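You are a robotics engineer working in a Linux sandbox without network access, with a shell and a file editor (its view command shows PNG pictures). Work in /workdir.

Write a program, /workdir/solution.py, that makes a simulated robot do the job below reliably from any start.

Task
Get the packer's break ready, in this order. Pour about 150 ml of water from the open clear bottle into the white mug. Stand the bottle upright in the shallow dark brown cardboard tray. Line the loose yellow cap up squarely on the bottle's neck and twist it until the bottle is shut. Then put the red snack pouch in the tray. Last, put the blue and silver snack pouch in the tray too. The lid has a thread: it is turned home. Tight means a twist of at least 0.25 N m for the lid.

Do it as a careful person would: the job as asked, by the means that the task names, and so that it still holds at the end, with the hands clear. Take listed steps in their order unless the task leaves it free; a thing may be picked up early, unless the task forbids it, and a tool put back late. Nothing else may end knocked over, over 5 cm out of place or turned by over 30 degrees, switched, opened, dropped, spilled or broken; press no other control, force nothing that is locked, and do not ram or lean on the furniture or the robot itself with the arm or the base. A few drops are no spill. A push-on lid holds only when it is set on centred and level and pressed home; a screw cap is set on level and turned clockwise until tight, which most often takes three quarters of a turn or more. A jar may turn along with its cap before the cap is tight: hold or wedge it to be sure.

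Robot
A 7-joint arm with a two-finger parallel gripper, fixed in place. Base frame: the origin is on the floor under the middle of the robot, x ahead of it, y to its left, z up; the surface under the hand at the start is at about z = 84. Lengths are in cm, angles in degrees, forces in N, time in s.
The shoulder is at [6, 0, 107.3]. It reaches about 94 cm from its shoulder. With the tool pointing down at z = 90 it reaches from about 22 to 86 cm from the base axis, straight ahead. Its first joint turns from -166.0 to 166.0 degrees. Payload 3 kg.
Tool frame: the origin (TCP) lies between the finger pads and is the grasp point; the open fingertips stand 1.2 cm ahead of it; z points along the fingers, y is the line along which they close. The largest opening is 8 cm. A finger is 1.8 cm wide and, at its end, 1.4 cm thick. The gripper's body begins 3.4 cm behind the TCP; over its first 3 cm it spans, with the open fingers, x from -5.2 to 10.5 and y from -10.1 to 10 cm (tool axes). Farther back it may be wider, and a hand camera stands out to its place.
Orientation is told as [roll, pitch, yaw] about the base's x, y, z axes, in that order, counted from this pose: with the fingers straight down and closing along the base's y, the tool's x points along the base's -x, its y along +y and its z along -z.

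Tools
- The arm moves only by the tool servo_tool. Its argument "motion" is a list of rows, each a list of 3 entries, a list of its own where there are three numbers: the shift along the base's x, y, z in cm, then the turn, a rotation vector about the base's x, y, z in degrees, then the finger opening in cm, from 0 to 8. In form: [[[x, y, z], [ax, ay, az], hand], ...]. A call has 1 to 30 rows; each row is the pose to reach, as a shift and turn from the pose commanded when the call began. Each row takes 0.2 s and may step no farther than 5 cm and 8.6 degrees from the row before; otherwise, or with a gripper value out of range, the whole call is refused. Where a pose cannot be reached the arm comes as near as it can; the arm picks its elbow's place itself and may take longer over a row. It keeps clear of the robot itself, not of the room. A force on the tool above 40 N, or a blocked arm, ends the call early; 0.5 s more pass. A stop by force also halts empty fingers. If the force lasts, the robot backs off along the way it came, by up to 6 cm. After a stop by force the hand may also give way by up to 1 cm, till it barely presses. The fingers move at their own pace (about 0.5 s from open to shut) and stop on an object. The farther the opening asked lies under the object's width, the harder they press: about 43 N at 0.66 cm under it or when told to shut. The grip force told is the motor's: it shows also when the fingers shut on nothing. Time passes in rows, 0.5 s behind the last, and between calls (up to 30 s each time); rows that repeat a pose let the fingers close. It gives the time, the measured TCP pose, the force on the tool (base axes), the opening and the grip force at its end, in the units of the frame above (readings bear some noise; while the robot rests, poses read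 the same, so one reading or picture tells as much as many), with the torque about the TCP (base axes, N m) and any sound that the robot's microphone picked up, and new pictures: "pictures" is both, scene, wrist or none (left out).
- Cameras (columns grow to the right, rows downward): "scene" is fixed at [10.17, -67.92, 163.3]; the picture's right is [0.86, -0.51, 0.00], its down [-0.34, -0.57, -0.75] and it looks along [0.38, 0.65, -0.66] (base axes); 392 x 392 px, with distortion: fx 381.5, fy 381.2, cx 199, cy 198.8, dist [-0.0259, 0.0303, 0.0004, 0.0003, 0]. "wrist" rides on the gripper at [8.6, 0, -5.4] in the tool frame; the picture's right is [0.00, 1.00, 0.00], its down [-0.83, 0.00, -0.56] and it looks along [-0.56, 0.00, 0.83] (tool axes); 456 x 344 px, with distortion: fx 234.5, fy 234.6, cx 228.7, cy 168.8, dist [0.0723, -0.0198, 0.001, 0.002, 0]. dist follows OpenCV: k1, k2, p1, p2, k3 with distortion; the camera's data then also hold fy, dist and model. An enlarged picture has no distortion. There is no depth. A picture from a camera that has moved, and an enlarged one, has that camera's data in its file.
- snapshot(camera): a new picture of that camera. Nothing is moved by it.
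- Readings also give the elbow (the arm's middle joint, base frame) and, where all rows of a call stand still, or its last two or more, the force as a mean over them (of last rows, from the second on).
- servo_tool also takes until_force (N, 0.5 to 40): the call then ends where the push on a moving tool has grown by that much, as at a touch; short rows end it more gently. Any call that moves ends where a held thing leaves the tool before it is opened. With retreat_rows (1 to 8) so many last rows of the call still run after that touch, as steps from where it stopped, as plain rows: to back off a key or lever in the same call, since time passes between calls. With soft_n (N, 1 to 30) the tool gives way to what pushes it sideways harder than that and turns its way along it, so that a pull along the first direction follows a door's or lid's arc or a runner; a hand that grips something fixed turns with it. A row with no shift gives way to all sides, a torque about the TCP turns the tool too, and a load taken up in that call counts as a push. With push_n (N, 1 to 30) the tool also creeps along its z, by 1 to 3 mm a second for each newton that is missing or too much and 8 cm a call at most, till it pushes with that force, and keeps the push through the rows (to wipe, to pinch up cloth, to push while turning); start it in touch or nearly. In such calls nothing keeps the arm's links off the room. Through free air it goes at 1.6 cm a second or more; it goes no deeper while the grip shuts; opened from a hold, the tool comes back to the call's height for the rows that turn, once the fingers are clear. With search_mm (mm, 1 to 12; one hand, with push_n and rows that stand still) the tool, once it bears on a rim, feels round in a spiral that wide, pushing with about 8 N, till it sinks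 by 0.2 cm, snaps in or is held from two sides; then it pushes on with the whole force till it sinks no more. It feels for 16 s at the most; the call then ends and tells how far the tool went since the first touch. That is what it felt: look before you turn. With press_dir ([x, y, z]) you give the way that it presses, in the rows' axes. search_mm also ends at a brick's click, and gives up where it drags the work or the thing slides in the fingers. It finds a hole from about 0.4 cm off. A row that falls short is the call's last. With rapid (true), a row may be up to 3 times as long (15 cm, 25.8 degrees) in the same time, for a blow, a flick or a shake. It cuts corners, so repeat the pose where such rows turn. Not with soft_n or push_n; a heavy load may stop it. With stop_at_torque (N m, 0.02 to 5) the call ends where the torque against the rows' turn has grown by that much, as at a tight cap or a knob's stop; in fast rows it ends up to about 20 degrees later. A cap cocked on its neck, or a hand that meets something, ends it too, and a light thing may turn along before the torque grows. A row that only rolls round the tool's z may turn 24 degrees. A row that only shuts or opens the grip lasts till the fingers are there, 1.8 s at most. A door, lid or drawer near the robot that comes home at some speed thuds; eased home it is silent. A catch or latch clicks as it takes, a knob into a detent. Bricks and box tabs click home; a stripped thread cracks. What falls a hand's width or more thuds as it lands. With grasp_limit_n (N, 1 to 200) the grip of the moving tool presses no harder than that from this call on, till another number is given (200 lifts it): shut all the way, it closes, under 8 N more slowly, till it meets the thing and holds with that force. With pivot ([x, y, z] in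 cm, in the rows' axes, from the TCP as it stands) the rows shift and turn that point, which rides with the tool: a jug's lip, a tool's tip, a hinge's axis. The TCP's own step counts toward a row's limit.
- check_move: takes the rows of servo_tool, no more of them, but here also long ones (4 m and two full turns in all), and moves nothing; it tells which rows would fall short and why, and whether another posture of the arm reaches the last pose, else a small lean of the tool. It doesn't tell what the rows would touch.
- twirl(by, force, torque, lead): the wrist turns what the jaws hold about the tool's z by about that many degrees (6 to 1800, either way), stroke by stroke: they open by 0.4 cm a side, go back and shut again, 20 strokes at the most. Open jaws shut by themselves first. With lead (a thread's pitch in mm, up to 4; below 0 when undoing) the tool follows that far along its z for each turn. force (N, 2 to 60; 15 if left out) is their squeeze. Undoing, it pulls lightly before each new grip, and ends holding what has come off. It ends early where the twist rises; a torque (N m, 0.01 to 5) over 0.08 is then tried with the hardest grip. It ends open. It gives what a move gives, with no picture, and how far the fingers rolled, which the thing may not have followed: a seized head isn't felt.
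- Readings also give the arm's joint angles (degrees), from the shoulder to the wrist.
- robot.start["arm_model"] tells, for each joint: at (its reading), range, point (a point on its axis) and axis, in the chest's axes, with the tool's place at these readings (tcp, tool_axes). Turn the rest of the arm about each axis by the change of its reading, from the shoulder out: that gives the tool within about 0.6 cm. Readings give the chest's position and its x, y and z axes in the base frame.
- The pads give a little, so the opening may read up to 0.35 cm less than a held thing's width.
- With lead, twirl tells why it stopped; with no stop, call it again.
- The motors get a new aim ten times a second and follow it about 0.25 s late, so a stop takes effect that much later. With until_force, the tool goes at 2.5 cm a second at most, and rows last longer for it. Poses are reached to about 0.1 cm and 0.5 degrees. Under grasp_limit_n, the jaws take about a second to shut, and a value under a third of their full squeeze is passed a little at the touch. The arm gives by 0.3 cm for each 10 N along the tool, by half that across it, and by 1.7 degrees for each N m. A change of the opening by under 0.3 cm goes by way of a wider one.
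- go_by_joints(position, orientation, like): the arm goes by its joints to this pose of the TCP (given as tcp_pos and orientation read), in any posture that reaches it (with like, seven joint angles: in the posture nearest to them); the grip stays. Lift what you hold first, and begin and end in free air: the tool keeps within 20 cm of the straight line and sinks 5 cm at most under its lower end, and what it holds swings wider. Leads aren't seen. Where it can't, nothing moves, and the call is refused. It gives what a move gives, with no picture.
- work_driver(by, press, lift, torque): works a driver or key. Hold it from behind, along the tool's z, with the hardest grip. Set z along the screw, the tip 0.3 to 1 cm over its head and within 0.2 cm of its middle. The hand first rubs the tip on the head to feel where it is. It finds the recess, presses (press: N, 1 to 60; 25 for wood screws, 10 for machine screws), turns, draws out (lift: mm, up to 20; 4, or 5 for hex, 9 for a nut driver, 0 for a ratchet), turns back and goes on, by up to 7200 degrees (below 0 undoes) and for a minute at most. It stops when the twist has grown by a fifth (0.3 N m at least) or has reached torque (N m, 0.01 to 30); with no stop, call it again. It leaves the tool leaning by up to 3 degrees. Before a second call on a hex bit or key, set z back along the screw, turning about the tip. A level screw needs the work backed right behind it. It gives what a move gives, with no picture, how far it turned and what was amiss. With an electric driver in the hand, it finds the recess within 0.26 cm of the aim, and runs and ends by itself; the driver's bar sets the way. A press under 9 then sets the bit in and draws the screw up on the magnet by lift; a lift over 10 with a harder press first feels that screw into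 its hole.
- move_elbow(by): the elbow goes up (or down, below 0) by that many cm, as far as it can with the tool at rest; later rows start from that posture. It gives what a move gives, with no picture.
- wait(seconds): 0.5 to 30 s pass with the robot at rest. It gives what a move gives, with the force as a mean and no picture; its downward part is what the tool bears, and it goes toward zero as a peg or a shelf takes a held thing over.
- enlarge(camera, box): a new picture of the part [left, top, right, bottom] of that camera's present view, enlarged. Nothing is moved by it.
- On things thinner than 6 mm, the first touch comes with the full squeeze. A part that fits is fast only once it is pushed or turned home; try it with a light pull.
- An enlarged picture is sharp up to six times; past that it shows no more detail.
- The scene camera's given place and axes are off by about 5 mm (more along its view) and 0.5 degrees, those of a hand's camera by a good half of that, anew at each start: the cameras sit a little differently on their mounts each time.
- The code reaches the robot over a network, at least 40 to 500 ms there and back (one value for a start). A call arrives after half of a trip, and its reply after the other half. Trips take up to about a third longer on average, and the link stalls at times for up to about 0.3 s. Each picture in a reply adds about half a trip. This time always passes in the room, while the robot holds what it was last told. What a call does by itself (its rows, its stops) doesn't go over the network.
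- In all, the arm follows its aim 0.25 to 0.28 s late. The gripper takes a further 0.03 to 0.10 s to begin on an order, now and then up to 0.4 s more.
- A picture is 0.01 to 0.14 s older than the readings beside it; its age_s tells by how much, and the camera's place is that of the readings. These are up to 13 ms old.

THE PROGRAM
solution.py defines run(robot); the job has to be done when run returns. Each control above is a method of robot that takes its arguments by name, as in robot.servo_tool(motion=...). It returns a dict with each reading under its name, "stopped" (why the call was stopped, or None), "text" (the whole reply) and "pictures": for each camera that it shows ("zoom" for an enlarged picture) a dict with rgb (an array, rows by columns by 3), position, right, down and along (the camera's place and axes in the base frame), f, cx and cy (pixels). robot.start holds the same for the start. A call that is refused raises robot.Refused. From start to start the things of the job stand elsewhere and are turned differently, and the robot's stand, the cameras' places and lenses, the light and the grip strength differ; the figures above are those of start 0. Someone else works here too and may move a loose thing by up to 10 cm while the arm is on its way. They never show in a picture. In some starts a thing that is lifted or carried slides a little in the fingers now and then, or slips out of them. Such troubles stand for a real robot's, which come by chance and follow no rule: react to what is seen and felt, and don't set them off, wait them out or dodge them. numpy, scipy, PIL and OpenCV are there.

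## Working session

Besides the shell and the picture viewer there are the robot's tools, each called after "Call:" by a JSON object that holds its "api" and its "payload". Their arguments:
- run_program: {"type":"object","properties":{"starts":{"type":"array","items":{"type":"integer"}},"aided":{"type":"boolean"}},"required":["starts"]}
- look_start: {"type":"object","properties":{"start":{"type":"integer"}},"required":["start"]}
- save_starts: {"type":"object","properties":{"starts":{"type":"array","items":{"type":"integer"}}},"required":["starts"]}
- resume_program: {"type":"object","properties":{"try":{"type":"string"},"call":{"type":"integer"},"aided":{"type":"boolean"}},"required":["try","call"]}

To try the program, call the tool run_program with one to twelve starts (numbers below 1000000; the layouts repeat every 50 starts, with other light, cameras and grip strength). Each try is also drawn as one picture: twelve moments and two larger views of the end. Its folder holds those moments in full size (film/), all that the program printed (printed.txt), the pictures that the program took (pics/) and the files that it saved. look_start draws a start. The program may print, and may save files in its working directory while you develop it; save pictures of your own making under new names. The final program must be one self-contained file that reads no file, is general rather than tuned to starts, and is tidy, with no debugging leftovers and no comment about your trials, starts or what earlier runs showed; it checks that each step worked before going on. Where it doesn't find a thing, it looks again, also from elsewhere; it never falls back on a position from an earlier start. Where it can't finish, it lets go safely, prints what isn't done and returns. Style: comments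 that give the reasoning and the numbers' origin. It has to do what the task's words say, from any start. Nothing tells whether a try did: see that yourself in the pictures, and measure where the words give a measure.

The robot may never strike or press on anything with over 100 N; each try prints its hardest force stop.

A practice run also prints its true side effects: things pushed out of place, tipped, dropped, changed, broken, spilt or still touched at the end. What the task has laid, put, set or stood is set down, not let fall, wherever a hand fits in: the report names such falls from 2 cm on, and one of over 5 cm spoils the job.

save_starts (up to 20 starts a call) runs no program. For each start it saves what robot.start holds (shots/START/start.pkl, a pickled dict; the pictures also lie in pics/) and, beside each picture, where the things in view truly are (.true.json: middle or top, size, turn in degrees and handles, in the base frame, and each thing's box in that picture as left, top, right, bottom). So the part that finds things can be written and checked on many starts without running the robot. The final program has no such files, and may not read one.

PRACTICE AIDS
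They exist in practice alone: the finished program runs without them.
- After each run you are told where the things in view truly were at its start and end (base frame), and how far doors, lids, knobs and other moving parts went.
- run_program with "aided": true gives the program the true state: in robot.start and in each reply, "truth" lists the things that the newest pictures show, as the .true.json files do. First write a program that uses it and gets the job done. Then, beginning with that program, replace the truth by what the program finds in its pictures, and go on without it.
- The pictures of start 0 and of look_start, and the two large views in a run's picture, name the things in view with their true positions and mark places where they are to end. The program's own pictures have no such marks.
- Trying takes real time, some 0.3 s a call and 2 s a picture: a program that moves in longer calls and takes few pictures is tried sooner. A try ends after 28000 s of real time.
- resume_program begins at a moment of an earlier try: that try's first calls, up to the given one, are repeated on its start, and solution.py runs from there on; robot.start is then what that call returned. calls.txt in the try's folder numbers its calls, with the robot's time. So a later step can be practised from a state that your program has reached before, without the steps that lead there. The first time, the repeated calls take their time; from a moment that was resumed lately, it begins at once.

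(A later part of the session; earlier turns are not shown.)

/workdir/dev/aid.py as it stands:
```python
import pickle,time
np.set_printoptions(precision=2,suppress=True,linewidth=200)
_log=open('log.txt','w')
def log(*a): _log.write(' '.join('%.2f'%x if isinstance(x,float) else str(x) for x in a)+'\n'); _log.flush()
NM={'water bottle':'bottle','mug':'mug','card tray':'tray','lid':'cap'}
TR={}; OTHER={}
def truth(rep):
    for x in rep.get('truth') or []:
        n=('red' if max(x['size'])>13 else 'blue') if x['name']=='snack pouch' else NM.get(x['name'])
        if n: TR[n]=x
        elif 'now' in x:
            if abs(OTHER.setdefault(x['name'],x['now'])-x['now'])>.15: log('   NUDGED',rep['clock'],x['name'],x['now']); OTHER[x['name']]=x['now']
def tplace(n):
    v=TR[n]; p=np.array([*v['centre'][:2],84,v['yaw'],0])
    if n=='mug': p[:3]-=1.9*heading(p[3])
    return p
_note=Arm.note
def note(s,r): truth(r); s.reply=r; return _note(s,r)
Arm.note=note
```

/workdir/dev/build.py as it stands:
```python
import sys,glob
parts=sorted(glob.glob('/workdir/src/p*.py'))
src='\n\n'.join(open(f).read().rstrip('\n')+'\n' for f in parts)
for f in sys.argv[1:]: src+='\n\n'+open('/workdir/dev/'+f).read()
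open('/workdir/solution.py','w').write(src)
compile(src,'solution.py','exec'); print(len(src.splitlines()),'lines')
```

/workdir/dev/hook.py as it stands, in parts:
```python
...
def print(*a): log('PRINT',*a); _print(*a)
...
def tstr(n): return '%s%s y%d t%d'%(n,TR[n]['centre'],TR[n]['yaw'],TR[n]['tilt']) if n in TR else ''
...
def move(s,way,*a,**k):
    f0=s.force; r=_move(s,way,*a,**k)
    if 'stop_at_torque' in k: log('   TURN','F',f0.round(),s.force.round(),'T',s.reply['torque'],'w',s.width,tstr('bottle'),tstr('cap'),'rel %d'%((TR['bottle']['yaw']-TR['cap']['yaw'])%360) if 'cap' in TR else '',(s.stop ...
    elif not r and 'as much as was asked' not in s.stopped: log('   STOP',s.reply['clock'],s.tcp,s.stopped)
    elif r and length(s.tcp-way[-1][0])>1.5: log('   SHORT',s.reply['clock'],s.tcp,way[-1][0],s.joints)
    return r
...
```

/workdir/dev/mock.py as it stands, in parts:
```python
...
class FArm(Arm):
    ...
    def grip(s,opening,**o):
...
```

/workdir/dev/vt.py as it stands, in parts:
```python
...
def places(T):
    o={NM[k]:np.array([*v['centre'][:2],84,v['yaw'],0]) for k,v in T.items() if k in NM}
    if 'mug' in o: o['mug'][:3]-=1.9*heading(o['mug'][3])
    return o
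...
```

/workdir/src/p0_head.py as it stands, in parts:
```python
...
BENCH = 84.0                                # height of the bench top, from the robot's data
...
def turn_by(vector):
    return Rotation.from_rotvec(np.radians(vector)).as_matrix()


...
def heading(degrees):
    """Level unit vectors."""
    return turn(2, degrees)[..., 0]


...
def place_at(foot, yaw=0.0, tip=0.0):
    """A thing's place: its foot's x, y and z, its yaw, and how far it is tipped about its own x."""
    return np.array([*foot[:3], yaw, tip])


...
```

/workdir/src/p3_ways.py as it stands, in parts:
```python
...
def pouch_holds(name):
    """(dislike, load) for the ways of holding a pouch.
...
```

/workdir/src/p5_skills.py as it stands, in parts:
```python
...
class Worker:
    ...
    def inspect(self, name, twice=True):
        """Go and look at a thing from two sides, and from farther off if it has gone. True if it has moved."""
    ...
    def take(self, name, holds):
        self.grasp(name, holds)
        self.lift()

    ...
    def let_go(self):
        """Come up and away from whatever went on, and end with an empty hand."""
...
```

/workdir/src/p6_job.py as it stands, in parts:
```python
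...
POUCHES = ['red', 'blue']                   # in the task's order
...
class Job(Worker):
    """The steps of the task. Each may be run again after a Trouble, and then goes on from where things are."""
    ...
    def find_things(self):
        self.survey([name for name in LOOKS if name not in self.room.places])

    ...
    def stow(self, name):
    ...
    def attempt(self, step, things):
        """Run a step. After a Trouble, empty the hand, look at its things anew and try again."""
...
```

```bash
cd /workdir; grep -n "PRINT\|lift\|let_go" runs/037_start424/log.txt | cut -c1-170 | head -20; echo; grep -n "PRINT\|lift\|let_go\|drag" runs/037_start426/log.txt | cut -c1-170 | head -40; head -3 runs/037_start424/calls.txt | cut -c1-200; ls runs | tail -20; cat dev/e_flip.py
```

```text
12:   94  lift() -> None w6.03 sq36 foot[36.73 46.47 95.98] bottle[36.8, 46.3, 106.6] y44 t0 
48:  336  lift() -> None w3.06 sq37 foot[29.66 43.86 96.06] cap[29.7, 43.9, 96.7] y-45 t0 
51:PRINT Trouble: the cap is not in the fingers
52:  345 let_go() -> None  
133:PRINT Trouble: the cap is never where it was seen
134:  650 let_go() -> None  
198:PRINT Trouble: the cap is never where it was seen
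199:  851 let_go() -> None  
276:PRINT Trouble: the cap is never where it was seen
277: 1088 let_go() -> None  
353:PRINT Trouble: the cap is never where it was seen
354: 1328 let_go() -> None  
427:PRINT Trouble: the cap is never where it was seen
428: 1569 let_go() -> None  
448:PRINT Trouble: the cap is held askew
452: 1651 let_go() -> None  
470:PRINT Trouble: the cap is not in the fingers
471: 1714 let_go() -> None  
472:PRINT Not done: shutting the bottle, putting the red pouch in the tray, putting the blue pouch in the tray

12:  106  lift() -> None w5.93 sq24 foot[28.05 50.2  95.95] bottle[28.2, 50.0, 106.6] y-74 t0 
48:  345  lift() -> None w3.09 sq24 foot[22.79 43.84 95.97] cap[22.7, 43.8, 96.7] y-45 t0 
80:PRINT Trouble: the red is not in the fingers
81:  520 let_go() -> None  
94:PRINT Trouble: the red has slid in the fingers
95:  619 let_go() -> None  
107:  684  drag_clear(red) -> None  cpu9
112:PRINT Trouble: the red has slid in the fingers
113:  756 let_go() -> None  
125:  817  drag_clear(red) -> None  cpu8
131:PRINT Trouble: the red has slid in the fingers
132:  876 let_go() -> None  
146:  944  drag_clear(red) -> None  cpu9
153:PRINT Trouble: the red is not in the fingers
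154: 1007 let_go() -> None  
168: 1078  drag_clear(red) -> None  cpu11
173:PRINT Trouble: the red has slid in the fingers
174: 1157 let_go() -> None  
188: 1229  drag_clear(red) -> None  cpu9
194:PRINT Trouble: the red is not in the fingers
195: 1296 let_go() -> None  
209: 1360  drag_clear(red) -> None  cpu7
214:PRINT Trouble: the red has slid in the fingers
215: 1435 let_go() -> None  
216:PRINT Not done: putting the red pouch in the tray, putting the blue pouch in the tray
1 1.4 s servo_tool
2 7.1 s go_by_joints
3 7.9 s servo_tool
036_start115
036_start135
036_start303
036_start306
036_start312
036_start316
036_start320
036_start338
037_start338
037_start418
037_start422
037_start423
037_start424
037_start426
037_start428
037_start429
037_start433
037_start434
037_start437
037_start439
_grip=Arm.grip
def grip(s,o):
    log('   before grip',o,s.tcp,s.force,s.stopped and s.stopped[:30],tstr('cap')); r=_grip(s,o); JOB[0].look(); log('   after grip',s.width,tstr('cap'),len(SHOTS)-1); return r
Arm.grip=grip
def _run(robot):
    job=restore(robot,'031_start135',42); job.take_cap(); job.let_go()
    for k in range(3): job.inspect('cap'); log('open',open_side_up(job.sightings['cap'],job.room.places['cap'])); job.turn_cap_over()
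```

```bash
cd /workdir/dev; (python3 mock.py 0 1 15 > m1.txt 2>&1 &) ; python3 mock.py 11 9 38 > m2.txt 2>&1; sleep 20; cat m1.txt m2.txt
```

```text
 1  gras 1 1 12 gras 3 3 make 15 gras 16 put_ 15 gras 11 put_ 6 h41 107s
15  gras 0 1 12 gras 3 3 make 21 gras 29 put_ 29 gras 14 put_ 10 h37 97s
 9 red gras 0 1 13 insp 7 gras 3 2 make 25 gras 33 put_ 31 insp 6 gras 18 put_ 13 insp 6 h46 107s [put_in_tray>set_down:tray 0.0#30]
38 red gras 0 1 12 gras 3 2 make 15 gras 11 put_ 11 gras 13 put_ 12 h36 109s [put_in_tray>set_down:tray 0.1#28]
```

```bash
cd /workdir/dev; cat > e_rec.py <<'E'
def _run(robot):
    job=Job(robot); JOB.append(job); G=globals(); rng=np.random.default_rng(int(abs(robot.start['tcp_pos'][0]*1000)))
    job.find_things()
    job.attempt(job.stand_bottle,['tray','bottle'])
    fs=flip_strokes; G['flip_strokes']=lambda *a: fs(*a)[:1]
    job.inspect('cap'); job.attempt(job.turn_cap_over,['cap']); G['flip_strokes']=fs
    log('PRINT staged cap',tstr('cap'))
    print('cap',job.attempt(job.take_cap,['cap']),tstr('cap')); job.let_go()
    job.make_room=lambda s: False
    st=job.still_there; job.still_there=lambda n: n=='cap' or st(n)
    for name in POUCHES:
        job.inspect(name); job.attempt(lambda: job.take(name,pouch_holds(name)),[name])
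        job.arm.move([(job.arm.tcp,turn_by(25*heading(rng.uniform(0,360)))@job.arm.axes)]); job.arm.grip(8)
        job.load=None; job.room.places[name]=place_at([*job.arm.tcp[:2],BENCH]); job.let_go()
        log('PRINT staged',tstr(name))
        print(name,job.attempt(lambda: job.stow(name),[]))
E
cd ..; python3 dev/build.py aid.py hook.py e_rec.py
```

```text
1978 lines
```

Call:
{"api": "run_program", "payload": {"starts": [502,511,526,530], "aided": true}}

```text
start 502: the program ran to its end; ended at 2417 s after 1510 calls; force stops 0; side effects: snack on the floor; picture: runs/038_start502/film.png
truly, at the start (base frame, cm): water bottle middle [50.1, 25.3, 94.6], turned 155.0 degrees; mug middle [44.2, 12.3, 88.7], turned 177.0 degrees; card tray inside top [67.5, 49.6, 84.4], turned 150.0 degrees; snack pouch middle [52.7, 61.1, 91.1], turned 101.0 degrees; card tray middle [67.5, 49.6, 86.7], turned 150.0 degrees; snack pouch middle [61.6, -6.4, 89.5], turned -70.0 degrees; small carton front flap middle [75.1, 13.6, 99.5], turned to 104.0 degrees (shut 0.0, open 110.0); small carton left flap middle [73.4, 24.9, 99.0], turned to 108.0 degrees (shut 0.0, open 110.0); small carton right flap middle [86.1, 12.2, 99.1], turned to 98.0 degrees (shut 0.0, open 110.0); small carton back flap middle [84.6, 23.1, 99.5], turned to 102.0 degrees (shut 0.0, open 110.0); small carton middle [79.9, 18.4, 90.2], turned -45.0 degrees
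truly, at the end (base frame, cm): water bottle middle [71.5, 43.9, 95.0], turned -150.0 degrees; mug middle [44.2, 12.3, 88.7], turned 177.0 degrees; card tray inside top [67.5, 49.5, 84.4], turned 150.0 degrees; snack pouch middle [66.9, 49.6, 91.4], turned 85.0 degrees; card tray middle [67.5, 49.5, 86.7], turned 150.0 degrees
truly, parts that move: small carton front flap turns from 0 (shut) to 110 (open) degrees: 104 at the start, 104 to 104 on the way, 104 at the end; small carton left flap turns from 0 (shut) to 110 (open) degrees: 108 at the start, 108 to 108 on the way, 108 at the end; small carton right flap turns from 0 (shut) to 110 (open) degrees: 98 at the start, 98 to 98 on the way, 98 at the end; small carton back flap turns from 0 (shut) to 110 (open) degrees: 102 at the start, 102 to 102 on the way, 102 at the end; huge carton right flap turns from 0 (shut) to 150 (open) degrees: 241 at the start, 241 to 241 on the way, 241 at the end; wide carton right flap turns from 0 (shut) to 150 (open) degrees: 226.2 at the start, 226.2 to 226.2 on the way, 226.2 at the end; ochre carton right flap turns from 0 (shut) to 150 (open) degrees: 217.2 at the start, 217.2 to 217.2 on the way, 217.2 at the end; ctrl key slides from 0 (shut) to 3 (open) mm: -0 at the start, -0 to -0 on the way, -0 at the end
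cap True cap[19.6, 43.4, 96.9] y22 t0
red True
Trouble: nowhere to be seen: blue
Trouble: nowhere to be seen: blue
Trouble: nowhere to be seen: blue
Trouble: nowhere to be seen: blue
Trouble: nowhere to be seen: blue
Trouble: nowhere to be seen: blue
Trouble: nowhere to be seen: blue
Trouble: nowhere to be seen: blue
blue False

start 511: the program ran to its end; ended at 840 s after 370 calls; force stops 0; side effects: none; picture: runs/038_start511/film.png
truly, at the start (base frame, cm): water bottle middle [33.4, 33.4, 94.6], turned 176.0 degrees; mug middle [49.4, 23.1, 88.7], turned 9.0 degrees; card tray inside top [66.2, 55.7, 84.4], turned -26.0 degrees; snack pouch middle [47.3, 55.0, 91.1], turned -29.0 degrees; card tray middle [66.2, 55.7, 86.7], turned -26.0 degrees; snack pouch middle [59.5, -4.2, 89.5], turned -167.0 degrees; lid middle [19.1, 40.3, 84.6], turned -45.0 degrees; large carton front flap middle [-10.3, 87.3, 114.3], turned to 213.3 degrees (shut 0.0, open 150.0); ochre carton front flap middle [-12.7, 85.8, 110.4], turned to 218.2 degrees (shut 0.0, open 150.0); wide carton front flap middle [-13.7, 83.6, 104.8], turned to 221.2 degrees (shut 0.0, open 150.0)
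truly, at the end (base frame, cm): water bottle middle [62.0, 61.0, 95.0], turned -34.0 degrees; mug middle [49.4, 23.1, 88.7], turned 9.0 degrees; card tray inside top [66.2, 55.8, 84.4], turned -26.0 degrees; snack pouch middle [62.8, 54.0, 91.4], turned 170.0 degrees; card tray middle [66.2, 55.8, 86.7], turned -26.0 degrees; snack pouch middle [69.8, 50.4, 89.9], turned -156.0 degrees; small carton left flap middle [69.8, 21.4, 99.0], turned to 108.0 degrees (shut 0.0, open 110.0); small carton back flap middle [81.1, 19.6, 99.5], turned to 102.0 degrees (shut 0.0, open 110.0); small carton front flap middle [71.6, 10.1, 99.5], turned to 104.0 degrees (shut 0.0, open 110.0); small carton middle [76.4, 14.9, 90.2], turned -45.0 degrees; ctrl key middle [93.3, 43.6, 85.7], slid to -0.0 (shut 0.0, open 0.3); small carton right flap middle [82.5, 8.7, 99.1], turned to 98.0 degrees (shut 0.0, open 110.0); alt key middle [95.4, 41.6, 85.7], slid to -0.0 (shut 0.0, open 0.3); shift key middle [95.2, 44.4, 85.7], slid to -0.0 (shut 0.0, open 0.3); caps key middle [96.2, 46.1, 85.7], slid to -0.0 (shut 0.0, open 0.3); z key middle [97.4, 42.2, 85.7], slid to -0.0 (shut 0.0, open 0.3)
truly, parts that move: large carton front flap turns from 0 (shut) to 150 (open) degrees: 213.3 at the start, 213.3 to 213.3 on the way, 213.3 at the end; ochre carton front flap turns from 0 (shut) to 150 (open) degrees: 218.2 at the start, 218.2 to 218.2 on the way, 218.2 at the end; wide carton front flap turns from 0 (shut) to 150 (open) degrees: 221.2 at the start, 221.2 to 221.2 on the way, 221.2 at the end; small carton front flap turns from 0 (shut) to 110 (open) degrees: 104 at the start, 104 to 104 on the way, 104 at the end; small carton left flap turns from 0 (shut) to 110 (open) degrees: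 108 at the start, 108 to 108 on the way, 108 at the end; small carton back flap turns from 0 (shut) to 110 (open) degrees: 102 at the start, 102 to 102 on the way, 102 at the end; small carton right flap turns from 0 (shut) to 110 (open) degrees: 98 at the start, 98 to 98 on the way, 98 at the end; alt key slides from 0 (shut) to 3 (open) mm: -0 at the start, -0 to -0 on the way, -0 at the end
cap True cap[17.3, 38.9, 96.6] y-121 t0
red True
blue True

start 526: the program ran to its end; ended at 947 s after 433 calls; force stops 0; side effects: none; picture: runs/038_start526/film.png
truly, at the start (base frame, cm): water bottle middle [28.2, 50.0, 94.6], turned -74.0 degrees; mug middle [42.5, 27.8, 88.7], turned -3.0 degrees; card tray inside top [69.0, 48.5, 84.4], turned 92.0 degrees; snack pouch middle [53.0, 66.8, 91.1], turned -125.0 degrees; card tray middle [69.0, 48.5, 86.7], turned 92.0 degrees; snack pouch middle [47.3, 10.7, 89.5], turned -106.0 degrees; lid middle [22.6, 43.8, 84.6], turned -45.0 degrees
truly, at the end (base frame, cm): water bottle middle [66.2, 42.2, 95.0], turned -179.0 degrees; mug middle [42.5, 27.8, 88.7], turned -3.0 degrees; card tray inside top [69.0, 48.5, 84.4], turned 92.0 degrees; snack pouch middle [71.6, 52.8, 91.4], turned 78.0 degrees; card tray middle [69.0, 48.5, 86.7], turned 92.0 degrees; snack pouch middle [65.4, 55.0, 89.9], turned 77.0 degrees; lid middle [20.6, 43.1, 84.6], turned -4.0 degrees; small carton left flap middle [73.4, 24.9, 99.0], turned to 108.0 degrees (shut 0.0, open 110.0); wide carton right flap middle [31.7, 92.1, 104.0], turned to 226.2 degrees (shut 0.0, open 150.0); ochre carton right flap middle [29.6, 92.3, 110.3], turned to 217.2 degrees (shut 0.0, open 150.0)
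truly, parts that move: small carton front flap turns from 0 (shut) to 110 (open) degrees: 104 at the start, 104 to 104 on the way, 104 at the end; small carton left flap turns from 0 (shut) to 110 (open) degrees: 108 at the start, 108 to 108 on the way, 108 at the end; small carton right flap turns from 0 (shut) to 110 (open) degrees: 98 at the start, 98 to 98 on the way, 98 at the end; small carton back flap turns from 0 (shut) to 110 (open) degrees: 102 at the start, 102 to 102 on the way, 102 at the end; ochre carton right flap turns from 0 (shut) to 150 (open) degrees: 217.2 at the start, 217.2 to 217.2 on the way, 217.2 at the end; huge carton right flap turns from 0 (shut) to 150 (open) degrees: 241 at the start, 241 to 241 on the way, 241 at the end; wide carton right flap turns from 0 (shut) to 150 (open) degrees: 226.2 at the start, 226.2 to 226.2 on the way, 226.2 at the end; large carton right flap turns from 0 (shut) to 150 (open) degrees: 214.3 at the start, 214.3 to 214.3 on the way, 214.3 at the end
cap True cap[20.6, 43.1, 96.6] y-19 t0
red True
blue True

start 530: the program ran to its end; ended at 1949 s after 1617 calls; force stops 0; side effects: snack on the floor; picture: runs/038_start530/film.png
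truly, at the start (base frame, cm): water bottle middle [7.0, 41.9, 94.6], turned 29.0 degrees; mug middle [32.0, 26.1, 88.7], turned -4.0 degrees; card tray inside top [43.5, 50.4, 84.4], turned -121.0 degrees; snack pouch middle [30.2, 58.6, 91.1], turned -63.0 degrees; card tray middle [43.5, 50.4, 86.7], turned -121.0 degrees; snack pouch middle [50.2, 7.7, 89.5], turned 79.0 degrees; lid middle [15.6, 43.8, 84.6], turned -45.0 degrees
truly, at the end (base frame, cm): water bottle middle [37.7, 46.5, 95.0], turned 29.0 degrees; mug middle [32.0, 26.1, 88.7], turned -4.0 degrees; snack pouch middle [47.8, 51.9, 91.4], turned -120.0 degrees; card tray middle [43.5, 50.4, 86.7], turned -121.0 degrees
truly, parts that move: small carton front flap turns from 0 (shut) to 110 (open) degrees: 104 at the start, 104 to 104 on the way, 104 at the end; small carton left flap turns from 0 (shut) to 110 (open) degrees: 108 at the start, 108 to 108 on the way, 108 at the end; small carton back flap turns from 0 (shut) to 110 (open) degrees: 102 at the start, 102 to 102 on the way, 102 at the end; small carton right flap turns from 0 (shut) to 110 (open) degrees: 98 at the start, 98 to 98 on the way, 98 at the end; ochre carton right flap turns from 0 (shut) to 150 (open) degrees: 217.2 at the start, 217.2 to 217.2 on the way, 217.2 at the end; wide carton right flap turns from 0 (shut) to 150 (open) degrees: 226.2 at the start, 226.2 to 226.2 on the way, 226.2 at the end; huge carton right flap turns from 0 (shut) to 150 (open) degrees: 241 at the start, 241 to 241.2 on the way, 241.2 at the end; large carton right flap turns from 0 (shut) to 150 (open) degrees: 214.3 at the start, 214.3 to 214.3 on the way, 214.3 at the end
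cap True cap[13.1, 44.3, 96.7] y17 t0
red True
Trouble: nowhere to be seen: blue
Trouble: nowhere to be seen: blue
Trouble: nowhere to be seen: blue
Trouble: nowhere to be seen: blue
Trouble: nowhere to be seen: blue
Trouble: nowhere to be seen: blue
Trouble: nowhere to be seen: blue
Trouble: nowhere to be seen: blue
blue False
```

```bash
cd /workdir; for s in 502 511 526 530; do echo == $s; grep -n "PRINT\|lift\|push\|drag\|turn_cap_over\|put_aside\|inspect(cap\|SOUND" runs/038_start$s/log.txt | sed 's/  */ /g' | cut -c1-150 | head -34; done
```

```text
== 502
12: 116 lift() -> None w5.96 sq31 foot[50.23 25.11 95.91] bottle[50.1, 25.2, 106.5] y155 t0 
28:<cap 0.67 #53> 205 inspect(cap) -> False [22.5 43.76 84. 0. 0. ] ERR -0.10 -0.04 0 
34: 245 turn_cap_over() -> None 
35:PRINT staged cap cap[22.3, 43.6, 85.6] y-90 t90
38:<cap 0.52 #60> 262 inspect(cap) -> True [21.77 43.46 85.6 90.88 90. ] ERR -0.53 -0.14 0 tilt90 
41:<cap 0.54 #62> 293 inspect(cap) -> True [19.9 43.57 84. 0. 0. ] ERR -0.40 -0.03 0 tilt180 
42: 293 push(cap,[144]) -> None 
44:<cap 0.54 #64> 300 inspect(cap) -> False [19.89 43.53 84. 0. 0. ] ERR -0.41 -0.07 0 tilt180 
50: 357 turn_cap_over() -> None 
52:<cap 0.68 #69> 372 inspect(cap) -> False [19.46 43.4 84. 0. 0. ] ERR -0.14 -0.10 0 cpu3
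57: 398 lift() -> None w3.06 sq31 foot[19.68 43.46 96.16] cap[19.6, 43.4, 96.9] y22 t0 
58:PRINT cap True cap[19.6, 43.4, 96.9] y22 t0
61: 417 put_aside(f) -> None 
68: 452 lift() -> None w5.30 sq31 foot[52.62 61.05 96.05] red[52.8, 61.3, 102.6] y100 t3 
69: SOUND 455.70 heard thud
71:PRINT staged red[58.5, 58.8, 89.8] y76 t56
77: 524 lift() -> None w5.62 sq31 foot[53.32 62.17 98.05] red[58.6, 58.8, 101.7] y75 t56 
86:PRINT red True
92: 599 lift() -> None w5.84 sq31 foot[61.59 -6.53 96.05] blue[61.6, -6.4, 101.6] y-69 t1 
93: SOUND 602.10 heard thud
94: SOUND 603.30 heard thud, thud
96:PRINT staged blue[52.9, -58.7, 1.9] y148 t103
100:<blu 0.09 #94>~~~~~~~~~~~~~~~<blu 0.04 #109>~~~~~~~~~~~~~~~<blu 0.07 #124>~~~~~~~~~~~~~~~<blu 0.06 #139>PRINT Trouble: nowhere to be seen: blue
105:<blu 0.08 #145>~~~~~~~~~~~~~~~<blu 0.04 #160>~~~~~~~~~~~~~~~<blu 0.08 #175>~~~~~~~~~~~~~~~<blu 0.04 #190>PRINT Trouble: nowhere to be seen: blue
110:<blu 0.08 #196>~~~~~~~~~~~~~~~<blu 0.04 #211>~~~~~~~~~~~~~~~<blu 0.08 #226>~~~~~~~~~~~~~~~<blu 0.06 #241>PRINT Trouble: nowhere to be seen: blue
115:<blu 0.08 #247>~~~~~~~~~~~~~~~<blu 0.04 #262>~~~~~~~~~~~~~~~<blu 0.07 #277>~~~~~~~~~~~~~~~<blu 0.06 #292>PRINT Trouble: nowhere to be seen: blue
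120:<blu 0.08 #298>~~~~~~~~~~~~~~~<blu 0.04 #313>~~~~~~~~~~~~~~~<blu 0.08 #328>~~~~~~~~~~~~~~~<blu 0.06 #343>PRINT Trouble: nowhere to be seen: blue
125:<blu 0.08 #349>~~~~~~~~~~~~~~~<blu 0.04 #364>~~~~~~~~~~~~~~~<blu 0.07 #379>~~~~~~~~~~~~~~~<blu 0.06 #394>PRINT Trouble: nowhere to be seen: blue
130:<blu 0.10 #400>~~~~~~~~~~~~~~~<blu 0.04 #415>~~~~~~~~~~~~~~~<blu 0.06 #430>~~~~~~~~~~~~~~~<blu 0.06 #445>PRINT Trouble: nowhere to be seen: blue
135:<blu 0.11 #451>~~~~~~~~~~~~~~~<blu 0.04 #466>~~~~~~~~~~~~~~~<blu 0.07 #481>~~~~~~~~~~~~~~~<blu 0.06 #496>PRINT Trouble: nowhere to be seen: blue
137:PRINT blue False
== 511
12: 110 lift() -> None w6.02 sq36 foot[33.39 33.32 95.89] bottle[33.4, 33.5, 106.5] y176 t0 
28:<cap 0.67 #53> 211 inspect(cap) -> False [18.91 40.25 84. 0. 0. ] ERR -0.19 -0.05 0 
34: 247 turn_cap_over() -> None 
35:PRINT staged cap cap[19.0, 40.0, 85.6] y-60 t90
37:<cap 0.46 #58> 260 inspect(cap) -> True [ 18. 39.19 85.6 124.42 90. ] ERR -1.00 -0.81 0 tilt90 
40:<cap 0.52 #60> 288 inspect(cap) -> True [17.02 39.06 84. 0. 0. ] ERR -0.38 -0.04 0 tilt180 
41: 288 push(cap,[144]) -> None 
43:<cap 0.49 #62> 295 inspect(cap) -> False [17.03 39.03 84. 0. 0. ] ERR -0.37 -0.07 0 tilt180 
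49: 346 turn_cap_over() -> None 
51:<cap 0.66 #67> 357 inspect(cap) -> False [17.18 38.69 84. 0. 0. ] ERR -0.12 -0.21 0 
57: 379 lift() -> None w3.10 sq35 foot[17.32 38.93 95.99] cap[17.3, 38.9, 96.6] y-121 t0 
58:PRINT cap True cap[17.3, 38.9, 96.6] y-121 t0
62: 397 put_aside(f) -> None 
70: 429 lift() -> None w5.26 sq36 foot[47.39 54.94 95.99] red[47.5, 55.0, 103.0] y-30 t0 
71: SOUND 431.50 heard thud
73:PRINT staged red[39.9, 43.0, 86.4] y-19 t91
81: 505 lift() -> None w5.07 sq36 foot[42.37 50.25 98.17] red[40.0, 43.1, 98.3] y-19 t91 
90:PRINT red True
96: 578 lift() -> None w5.76 sq36 foot[59.3 -4.58 96. ] blue[59.5, -4.3, 101.5] y-167 t0 
97: SOUND 580.70 heard thud
99:PRINT staged blue[62.8, 9.3, 86.5] y147 t90
109: 652 push(blue,[288]) -> None cpu13
110: 652 drag_clear(blue) -> None cpu13
116: 704 push(blue,[576]) -> None cpu17
117: 704 drag_clear(blue) -> None cpu17
121: 745 lift() -> None w5.78 sq36 foot[56.93 -7.69 98.4 ] blue[58.9, -2.2, 98.6] y159 t90 
124: 764 put_aside(f) -> None 
130: 797 lift() -> None w5.75 sq36 foot[58.92 -4.51 95.83] blue[59.0, -4.5, 101.4] y-179 t2 
139:PRINT blue True
== 526
12: 113 lift() -> None w6.11 sq24 foot[27.9 49.88 95.99] bottle[28.1, 49.8, 106.6] y-74 t0 
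28:<cap 0.64 #53> 209 inspect(cap) -> False [22.56 43.82 84. 0. 0. ] ERR -0.04 0.02 0 
34: 245 turn_cap_over() -> None 
35:PRINT staged cap cap[22.5, 43.2, 85.6] y-91 t90
37:<cap 0.42 #58> 253 inspect(cap) -> True [22.07 42.98 85.6 94.63 90. ] ERR -0.43 -0.22 0 tilt90 
40:<cap 0.54 #60> 280 inspect(cap) -> True [20.26 43.23 84. 0. 0. ] ERR -0.24 -0.07 0 tilt180 
41: 280 push(cap,[144]) -> None 
43:<cap 0.50 #62> 288 inspect(cap) -> False [20.25 43.27 84. 0. 0. ] ERR -0.25 -0.03 0 tilt180 
49: 339 turn_cap_over() -> None 
51:<cap 0.65 #67> 352 inspect(cap) -> False [20.53 43.17 84. 0. 0. ] ERR -0.07 -0.03 0 cpu3
56: 375 lift() -> None w3.08 sq24 foot[20.66 43.19 95.89] cap[20.6, 43.1, 96.6] y-19 t0 
57:PRINT cap True cap[20.6, 43.1, 96.6] y-19 t0
60: 392 put_aside(f) -> None 
67: 425 lift() -> None w4.30 sq24 foot[53.02 66.95 96.16] red[52.9, 66.9, 103.2] y-125 t0 
68: SOUND 427.70 heard thud
70:PRINT staged red[56.9, 78.6, 86.4] y142 t91
78: 491 push(red,[576]) -> None cpu7
79: 491 drag_clear(red) -> None cpu7
83: 538 push(red,[576]) -> None cpu8
84: 538 drag_clear(red) -> None cpu8
88: 580 push(red,[576]) -> None cpu7
89: 580 drag_clear(red) -> None cpu8
93: 630 lift() -> None w5.05 sq24 foot[35.17 54.24 98.22] red[39.5, 59.8, 98.4] y141 t91 
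102:PRINT red True
108: 705 lift() -> None w5.88 sq25 foot[47.45 10.89 95.93] blue[47.4, 11.0, 101.4] y-107 t0 
109: SOUND 707.90 heard thud
111:PRINT staged blue[39.0, 17.4, 86.5] y-152 t90
128: 855 push(blue,[576]) -> None cpu10
129: 855 drag_clear(blue) -> None cpu10
133: 907 lift() -> None w5.90 sq24 foot[33.53 23.37 98.27] blue[31.2, 28.7, 98.4] y-153 t90 
142:PRINT blue True
== 530
13: 91 lift() -> None w5.99 sq41 foot[ 6.96 42.1 95.9 ] bottle[7.0, 42.0, 106.5] y29 t0 
31:<cap 0.65 #53> 175 inspect(cap) -> False [15.77 43.68 84. 0. 0. ] ERR 0.17 -0.12 0 
37: 203 turn_cap_over() -> None 
38:PRINT staged cap cap[15.4, 43.6, 85.6] y-91 t90
40:<cap 0.52 #58> 213 inspect(cap) -> True [ 16.19 43.74 85.6 271.3 90. ] ERR 0.79 0.14 0 tilt90 
43:<cap 0.62 #60> 238 inspect(cap) -> False [ 12.69 44.11 85.6 122.64 90. ] ERR -0.51 -0.39 0 tilt180 
44: 238 push(cap,[144]) -> None 
46:<cap 0.43 #62> 245 inspect(cap) -> True [12.98 44.79 84. 0. 0. ] ERR -0.22 0.29 0 tilt180 
52: 295 turn_cap_over() -> None 
63: 362 inspect(cap) -> True [12.89 44.39 84. 0. 0. ] ERR -0.31 0.09 0 cpu351
68: 386 lift() -> None w3.04 sq41 foot[13.06 44.2 96.06] cap[13.1, 44.3, 96.7] y17 t0 
69:PRINT cap True cap[13.1, 44.3, 96.7] y17 t0
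72: 401 put_aside(f) -> None 
80: 437 lift() -> None w5.03 sq41 foot[30.12 58.42 95.98] red[30.3, 58.3, 103.2] y-61 t4 
81: SOUND 439.00 heard thud
84:PRINT staged red[21.5, 70.4, 86.4] y-146 t91
96: 522 push(red,[576]) -> None cpu13
97: 522 drag_clear(red) -> None cpu14
101: 564 push(red,[576]) -> None cpu8
102: 564 drag_clear(red) -> None cpu9
107: 625 lift() -> None w5.07 sq41 foot[22.66 46.69 98.27] red[18.4, 52.8, 98.4] y-148 t91 
117:PRINT red True
123: 694 lift() -> None w4.64 sq40 foot[50.29 7.78 96.15] blue[50.2, 7.7, 101.6] y80 t1 
124: SOUND 696.40 heard thud
125: SOUND 697.20 heard thud, thud
127:PRINT staged blue[21.8, -35.7, 1.9] y-89 t103
131:<blu 0.16 #115>~~~~~~~~~~~~~~~<blu 0.08 #130>~~~~~~~~~~~~~~~<blu 0.24 #145>~~~~~~~~~~~~~~~<blu 0.10 #160>PRINT Trouble: nowhere to be seen: blue
139:<blu 0.19 #166>~~~~~~~~~~~~~~~<blu 0.20 #181>~~~~~~~~~~~~~~~<blu 0.10 #196>~~~~~~~~~~~~~~~<blu 0.09 #211>PRINT Trouble: nowhere to be seen: blue
146:<blu 0.20 #217>~~~~~~~~~~~~~~~<blu 0.08 #232>~~~~~~~~~~~~~~~<blu 0.24 #247>~~~~~~~~~~~~~~~<blu 0.09 #262>PRINT Trouble: nowhere to be seen: blue
154:<blu 0.19 #268>~~~~~~~~~~~~~~~<blu 0.08 #283>~~~~~~~~~~~~~~~<blu 0.10 #298>~~~~~~~~~~~~~~~<blu 0.10 #313>PRINT Trouble: nowhere to be seen: blue
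161:<blu 0.20 #319>~~~~~~~~~~~~~~~<blu 0.20 #334>~~~~~~~~~~~~~~~<blu 0.26 #349>~~~~~~~~~~~~~~~<blu 0.09 #364>PRINT Trouble: nowhere to be seen: blue
168:<blu 0.27 #370>~~~~~~~~~~~~~~~<blu 0.08 #385>~~~~~~~~~~~~~~~<blu 0.10 #400>~~~~~~~~~~~~~~~<blu 0.10 #415>PRINT Trouble: nowhere to be seen: blue
176:<blu 0.27 #421>~~~~~~~~~~~~~~~<blu 0.08 #436>~~~~~~~~~~~~~~~<blu 0.24 #451>~~~~~~~~~~~~~~~<blu 0.10 #466>PRINT Trouble: nowhere to be seen: blue
184:<blu 0.21 #472>~~~~~~~~~~~~~~~<blu 0.21 #487>~~~~~~~~~~~~~~~<blu 0.10 #502>~~~~~~~~~~~~~~~<blu 0.09 #517>PRINT Trouble: nowhere to be seen: blue
```

View /workdir/runs/038_start530/film.png

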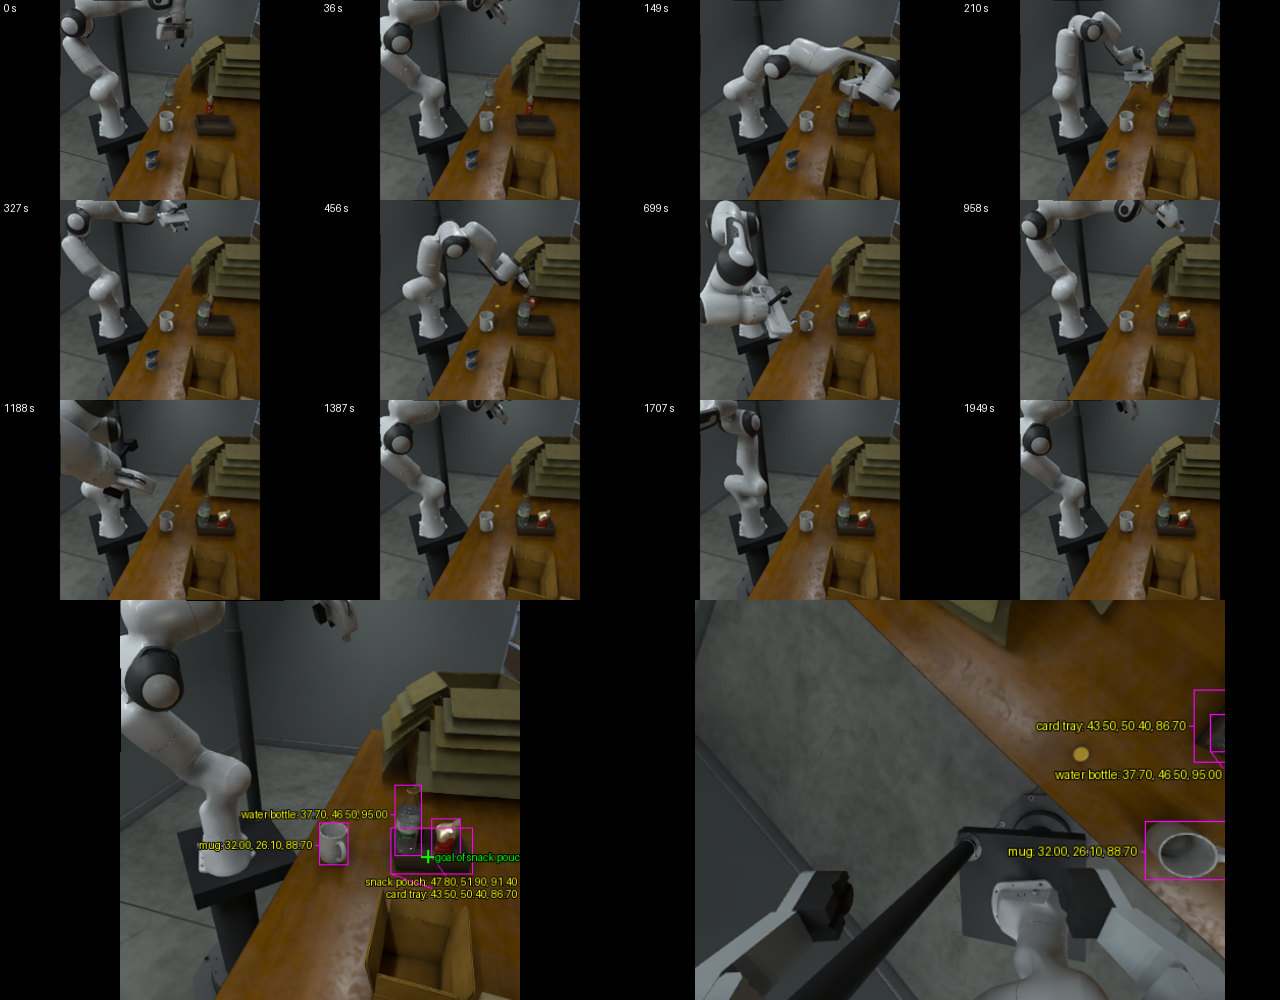

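```bash
cd /workdir; sed -n 50,64p runs/038_start530/log.txt | sed 's/  */ /g' | cut -c1-200; sed -n 84,97p runs/038_start530/log.txt | sed 's/  */ /g' | cut -c1-200; sed -n 111,133p runs/038_start526/log.txt | sed 's/  */ /g' | cut -c1-200;  sed -n 99,122p runs/038_start511/log.txt | sed 's/  */ /g' | cut -c1-200
```

```text
<0.68 #65> 264 still_there(cap) -> True [13.09 44.31 84. 0. 0. ] ERR -0.11 -0.19 0 tilt180 
 295 let_go() -> None 
 295 turn_cap_over() -> None 
 295 go([194]) -> None cpu100
 295 go([160]) -> None cpu124
 295 go([113]) -> None cpu125
~~~~~~~~~~~~~~~<cap 0.84 #80> 362 survey([1]) -> None seat [ 0.25 0.17 -0.2 0.67]
 mug [30.12 26.48 84. -2.12 0. ] ERR 0.02 0.25 1
 tray [43.29 50.39 84. 58.7 0. ] ERR -0.21 -0.01 0
 cap [12.89 44.39 84. 0. 0. ] ERR -0.31 0.09 0
 red [ 30.25 58.57 84. 295.51 0. ] ERR 0.05 -0.03 -1
 blue [50.25 7.95 84. 80.52 0. ] ERR 0.05 0.25 1
 bottle [37.77 46.56 84.4 0. 0. ] ERR 0.07 0.06 0 
 362 inspect(cap) -> True [12.89 44.39 84. 0. 0. ] ERR -0.31 0.09 0 cpu351
~~ 371 go([63]) -> Plan(3.3 (cap:180/34,60) q[ 87 -24 -9 158 -48 18 -119]) 
PRINT staged red[21.5, 70.4, 86.4] y-146 t91
~~ 449 go([133]) -> Plan(0.2 None q[ 18 15 65 124 -78 59 -64]) 
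<red 0.76 #91>~~ 457 go([102]) -> Plan(0.2 None q[ 22 26 58 119 -106 28 -79]) 
<red 0.71 #93> 459 inspect(red) -> False [ 25.66 64.31 86.3 212.42 90. ] ERR 4.16 -6.09 -1 tilt91 cpu5
 459 inspect(red) -> True [ 25.66 64.31 86.3 212.42 90. ] ERR 4.16 -6.09 -1 tilt91 cpu8
~~~~ POSTURE 474.20 [110. -0. -65. 100. -11. 129. -13.] [ 91. -0. -46. 100. -10. 129. -14.] None
~~~ 481 go([40]) -> Plan(25.0 [ -1.75 -13.89 -0. ] q[125 36 -61 111 81 45 93]) 
~ POSTURE 507.00 [ 92. -4. -14. 140. 119. 10. 52.] [ 98. -4. -20. 140. 120. 9. 51.] None
 508 go([171]) -> Plan(1.0 None q[ 92 -4 -14 140 119 10 52]) 
<red 0.81 #95>~~ 520 go([153]) -> Plan(2.1 None q[ 85 4 -13 131 57 23 99]) 
<red 0.84 #97> 522 inspect(red) -> False [ 26.98 53.67 86.3 220. 90. ] ERR 4.68 -5.63 0 tilt91 cpu6
 522 inspect(red) -> True [ 26.98 53.67 86.3 220. 90. ] ERR 4.68 -5.63 0 tilt91 cpu12
 522 push(red,[576]) -> None cpu13
 522 drag_clear(red) -> None cpu14
PRINT staged blue[39.0, 17.4, 86.5] y-152 t90
~ 715 go([312]) -> Plan(0.1 None q[-11 12 12 106 22 106 29]) 
<blu 0.35 #96>~ 725 go([272]) -> Plan(0.1 None q[-24 4 19 103 31 112 42]) 
<blu 0.37 #98>~ POSTURE 733.70 [-46. -3. 33. 98. 41. 118. 55.] [-37. -3. 24. 98. 41. 117. 56.] None
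 735 go([225]) -> Plan(0.2 None q[-46 -3 33 98 41 118 55]) 
<blu 0.39 #100>~~~~~~~~~~~~~~~<blu 0.64 #115> 793 survey([1]) -> None seat [-0.06 -0.45 -0.58 -0.03]
 mug [40.58 27.95 84. -1.96 0. ] ERR -0.03 0.05 1
 tray [69.03 48.49 84. 91.18 0. ] ERR 0.03 -0.01 0
 bottle [66.28 42.15 84.4 0. 0. ] ERR 0.08 -0.05 0
 cap [ 20.66 43.16 84. -120. 0. ] ERR 0.06 0.06 0
 red [71.33 52.89 84.4 79.45 0. ] ERR -0.27 0.09 1
 blue [ 41.36 12.56 86.3 207.86 90. ] ERR 2.36 -4.84 0 tilt90 cpu19
 793 inspect(blue) -> True [ 41.36 12.56 86.3 207.86 90. ] ERR 2.36 -4.84 0 tilt90 cpu32
~~ 822 go([458]) -> Plan(32.3 [-8. 11.49 -0. ] q[ 60 -21 -59 151 -151 -24 -84]) 
~~ POSTURE 851.70 [104. -3. -26. 136. -41. 83. -37.] [ 98. -3. -19. 136. -41. 83. -37.] None
 853 go([273]) -> Plan(0.4 None q[104 -3 -26 136 -41 83 -37]) 
<blu 0.79 #119> 855 inspect(blue) -> False [ 33.48 23.36 86.3 205.94 90. ] ERR 2.48 -5.44 -3 tilt90 cpu8
 855 push(blue,[576]) -> None cpu10
 855 drag_clear(blue) -> None cpu10
~~ 891 go([31]) -> Plan(28.7 (blue:90/70,0) q[ -47 40 117 137 -46 87 -202]) 
<0.81 #120><0.80 #120> 892 still_there(blue) -> True [ 33.48 23.38 86.3 205.94 90. ] ERR 2.48 -5.42 -3 tilt90 
<0.80 #121><0.78 #121> 897 still_there(blue) -> True [ 33.51 23.38 86.3 206.12 90. ] ERR 2.51 -5.42 -2 tilt90 
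 907 lift() -> None w5.90 sq24 foot[33.53 23.37 98.27] blue[31.2, 28.7, 98.4] y-153 t90 
PRINT staged blue[62.8, 9.3, 86.5] y147 t90
~ 587 go([357]) -> Plan(0.0 None q[-37 19 17 98 34 95 49]) 
<blu 0.43 #90>~ 599 go([333]) -> Plan(0.1 None q[-12 19 -1 100 43 90 49]) 
<blu 0.59 #92> 601 inspect(blue) -> True [ 59.68 4.48 86.3 147.76 90. ] ERR -3.12 -4.82 0 tilt90 cpu7
 601 inspect(blue) -> True [ 59.68 4.48 86.3 147.76 90. ] ERR -3.12 -4.82 0 tilt90 cpu11
~ 612 go([353]) -> Plan(17.3 [ -3.16 -13.12 -0. ] q[-24 1 19 138 76 45 55]) 
~ 640 go([301]) -> Plan(0.0 None q[-26 16 7 113 46 78 50]) 
<blu 0.42 #94>~ 650 go([342]) -> Plan(0.0 None q[-23 20 7 100 39 91 49]) 
<blu 0.62 #96> 652 inspect(blue) -> True [ 58.77 1.89 86.3 136.16 90. ] ERR -4.03 -4.11 1 tilt90 cpu8
 652 inspect(blue) -> True [ 58.77 1.89 86.3 136.16 90. ] ERR -4.03 -4.11 1 tilt90 cpu12
 652 push(blue,[288]) -> None cpu13
 652 drag_clear(blue) -> None cpu13
~ 665 go([638]) -> Plan(17.3 [-3.05 -9.91 -0. ] q[-10 16 -5 117 52 73 48]) 
~ 690 go([296]) -> Plan(0.0 None q[-25 17 5 111 46 78 50]) 
<blu 0.45 #98>~ 702 go([349]) -> Plan(0.0 None q[-25 21 1 103 36 92 40]) 
<blu 0.60 #100> 704 inspect(blue) -> True [ 56.89 -7.79 86.3 160.78 90. ] ERR -2.01 -5.49 1 tilt90 cpu7
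 704 inspect(blue) -> True [ 56.89 -7.79 86.3 160.78 90. ] ERR -2.01 -5.49 1 tilt90 cpu14
 704 push(blue,[576]) -> None cpu17
 704 drag_clear(blue) -> None cpu17
~ 731 go([21]) -> Plan(3.6 (blue:90/82,0) q[ 69 6 -68 121 -3 60 112]) 
<0.73 #101><0.63 #101> 732 still_there(blue) -> True [ 56.87 -7.8 86.3 160.59 90. ] ERR -2.03 -5.50 1 tilt90 
<0.77 #102><0.66 #102> 736 still_there(blue) -> True [ 56.85 -7.8 86.3 160.4 90. ] ERR -2.05 -5.50 1 tilt90 
 745 lift() -> None w5.78 sq36 foot[56.93 -7.69 98.4 ] blue[58.9, -2.2, 98.6] y159 t90 
~ 752 go([115]) -> Plan(28.7 -180.00 q[-34 18 8 111 65 104 47]) 
```

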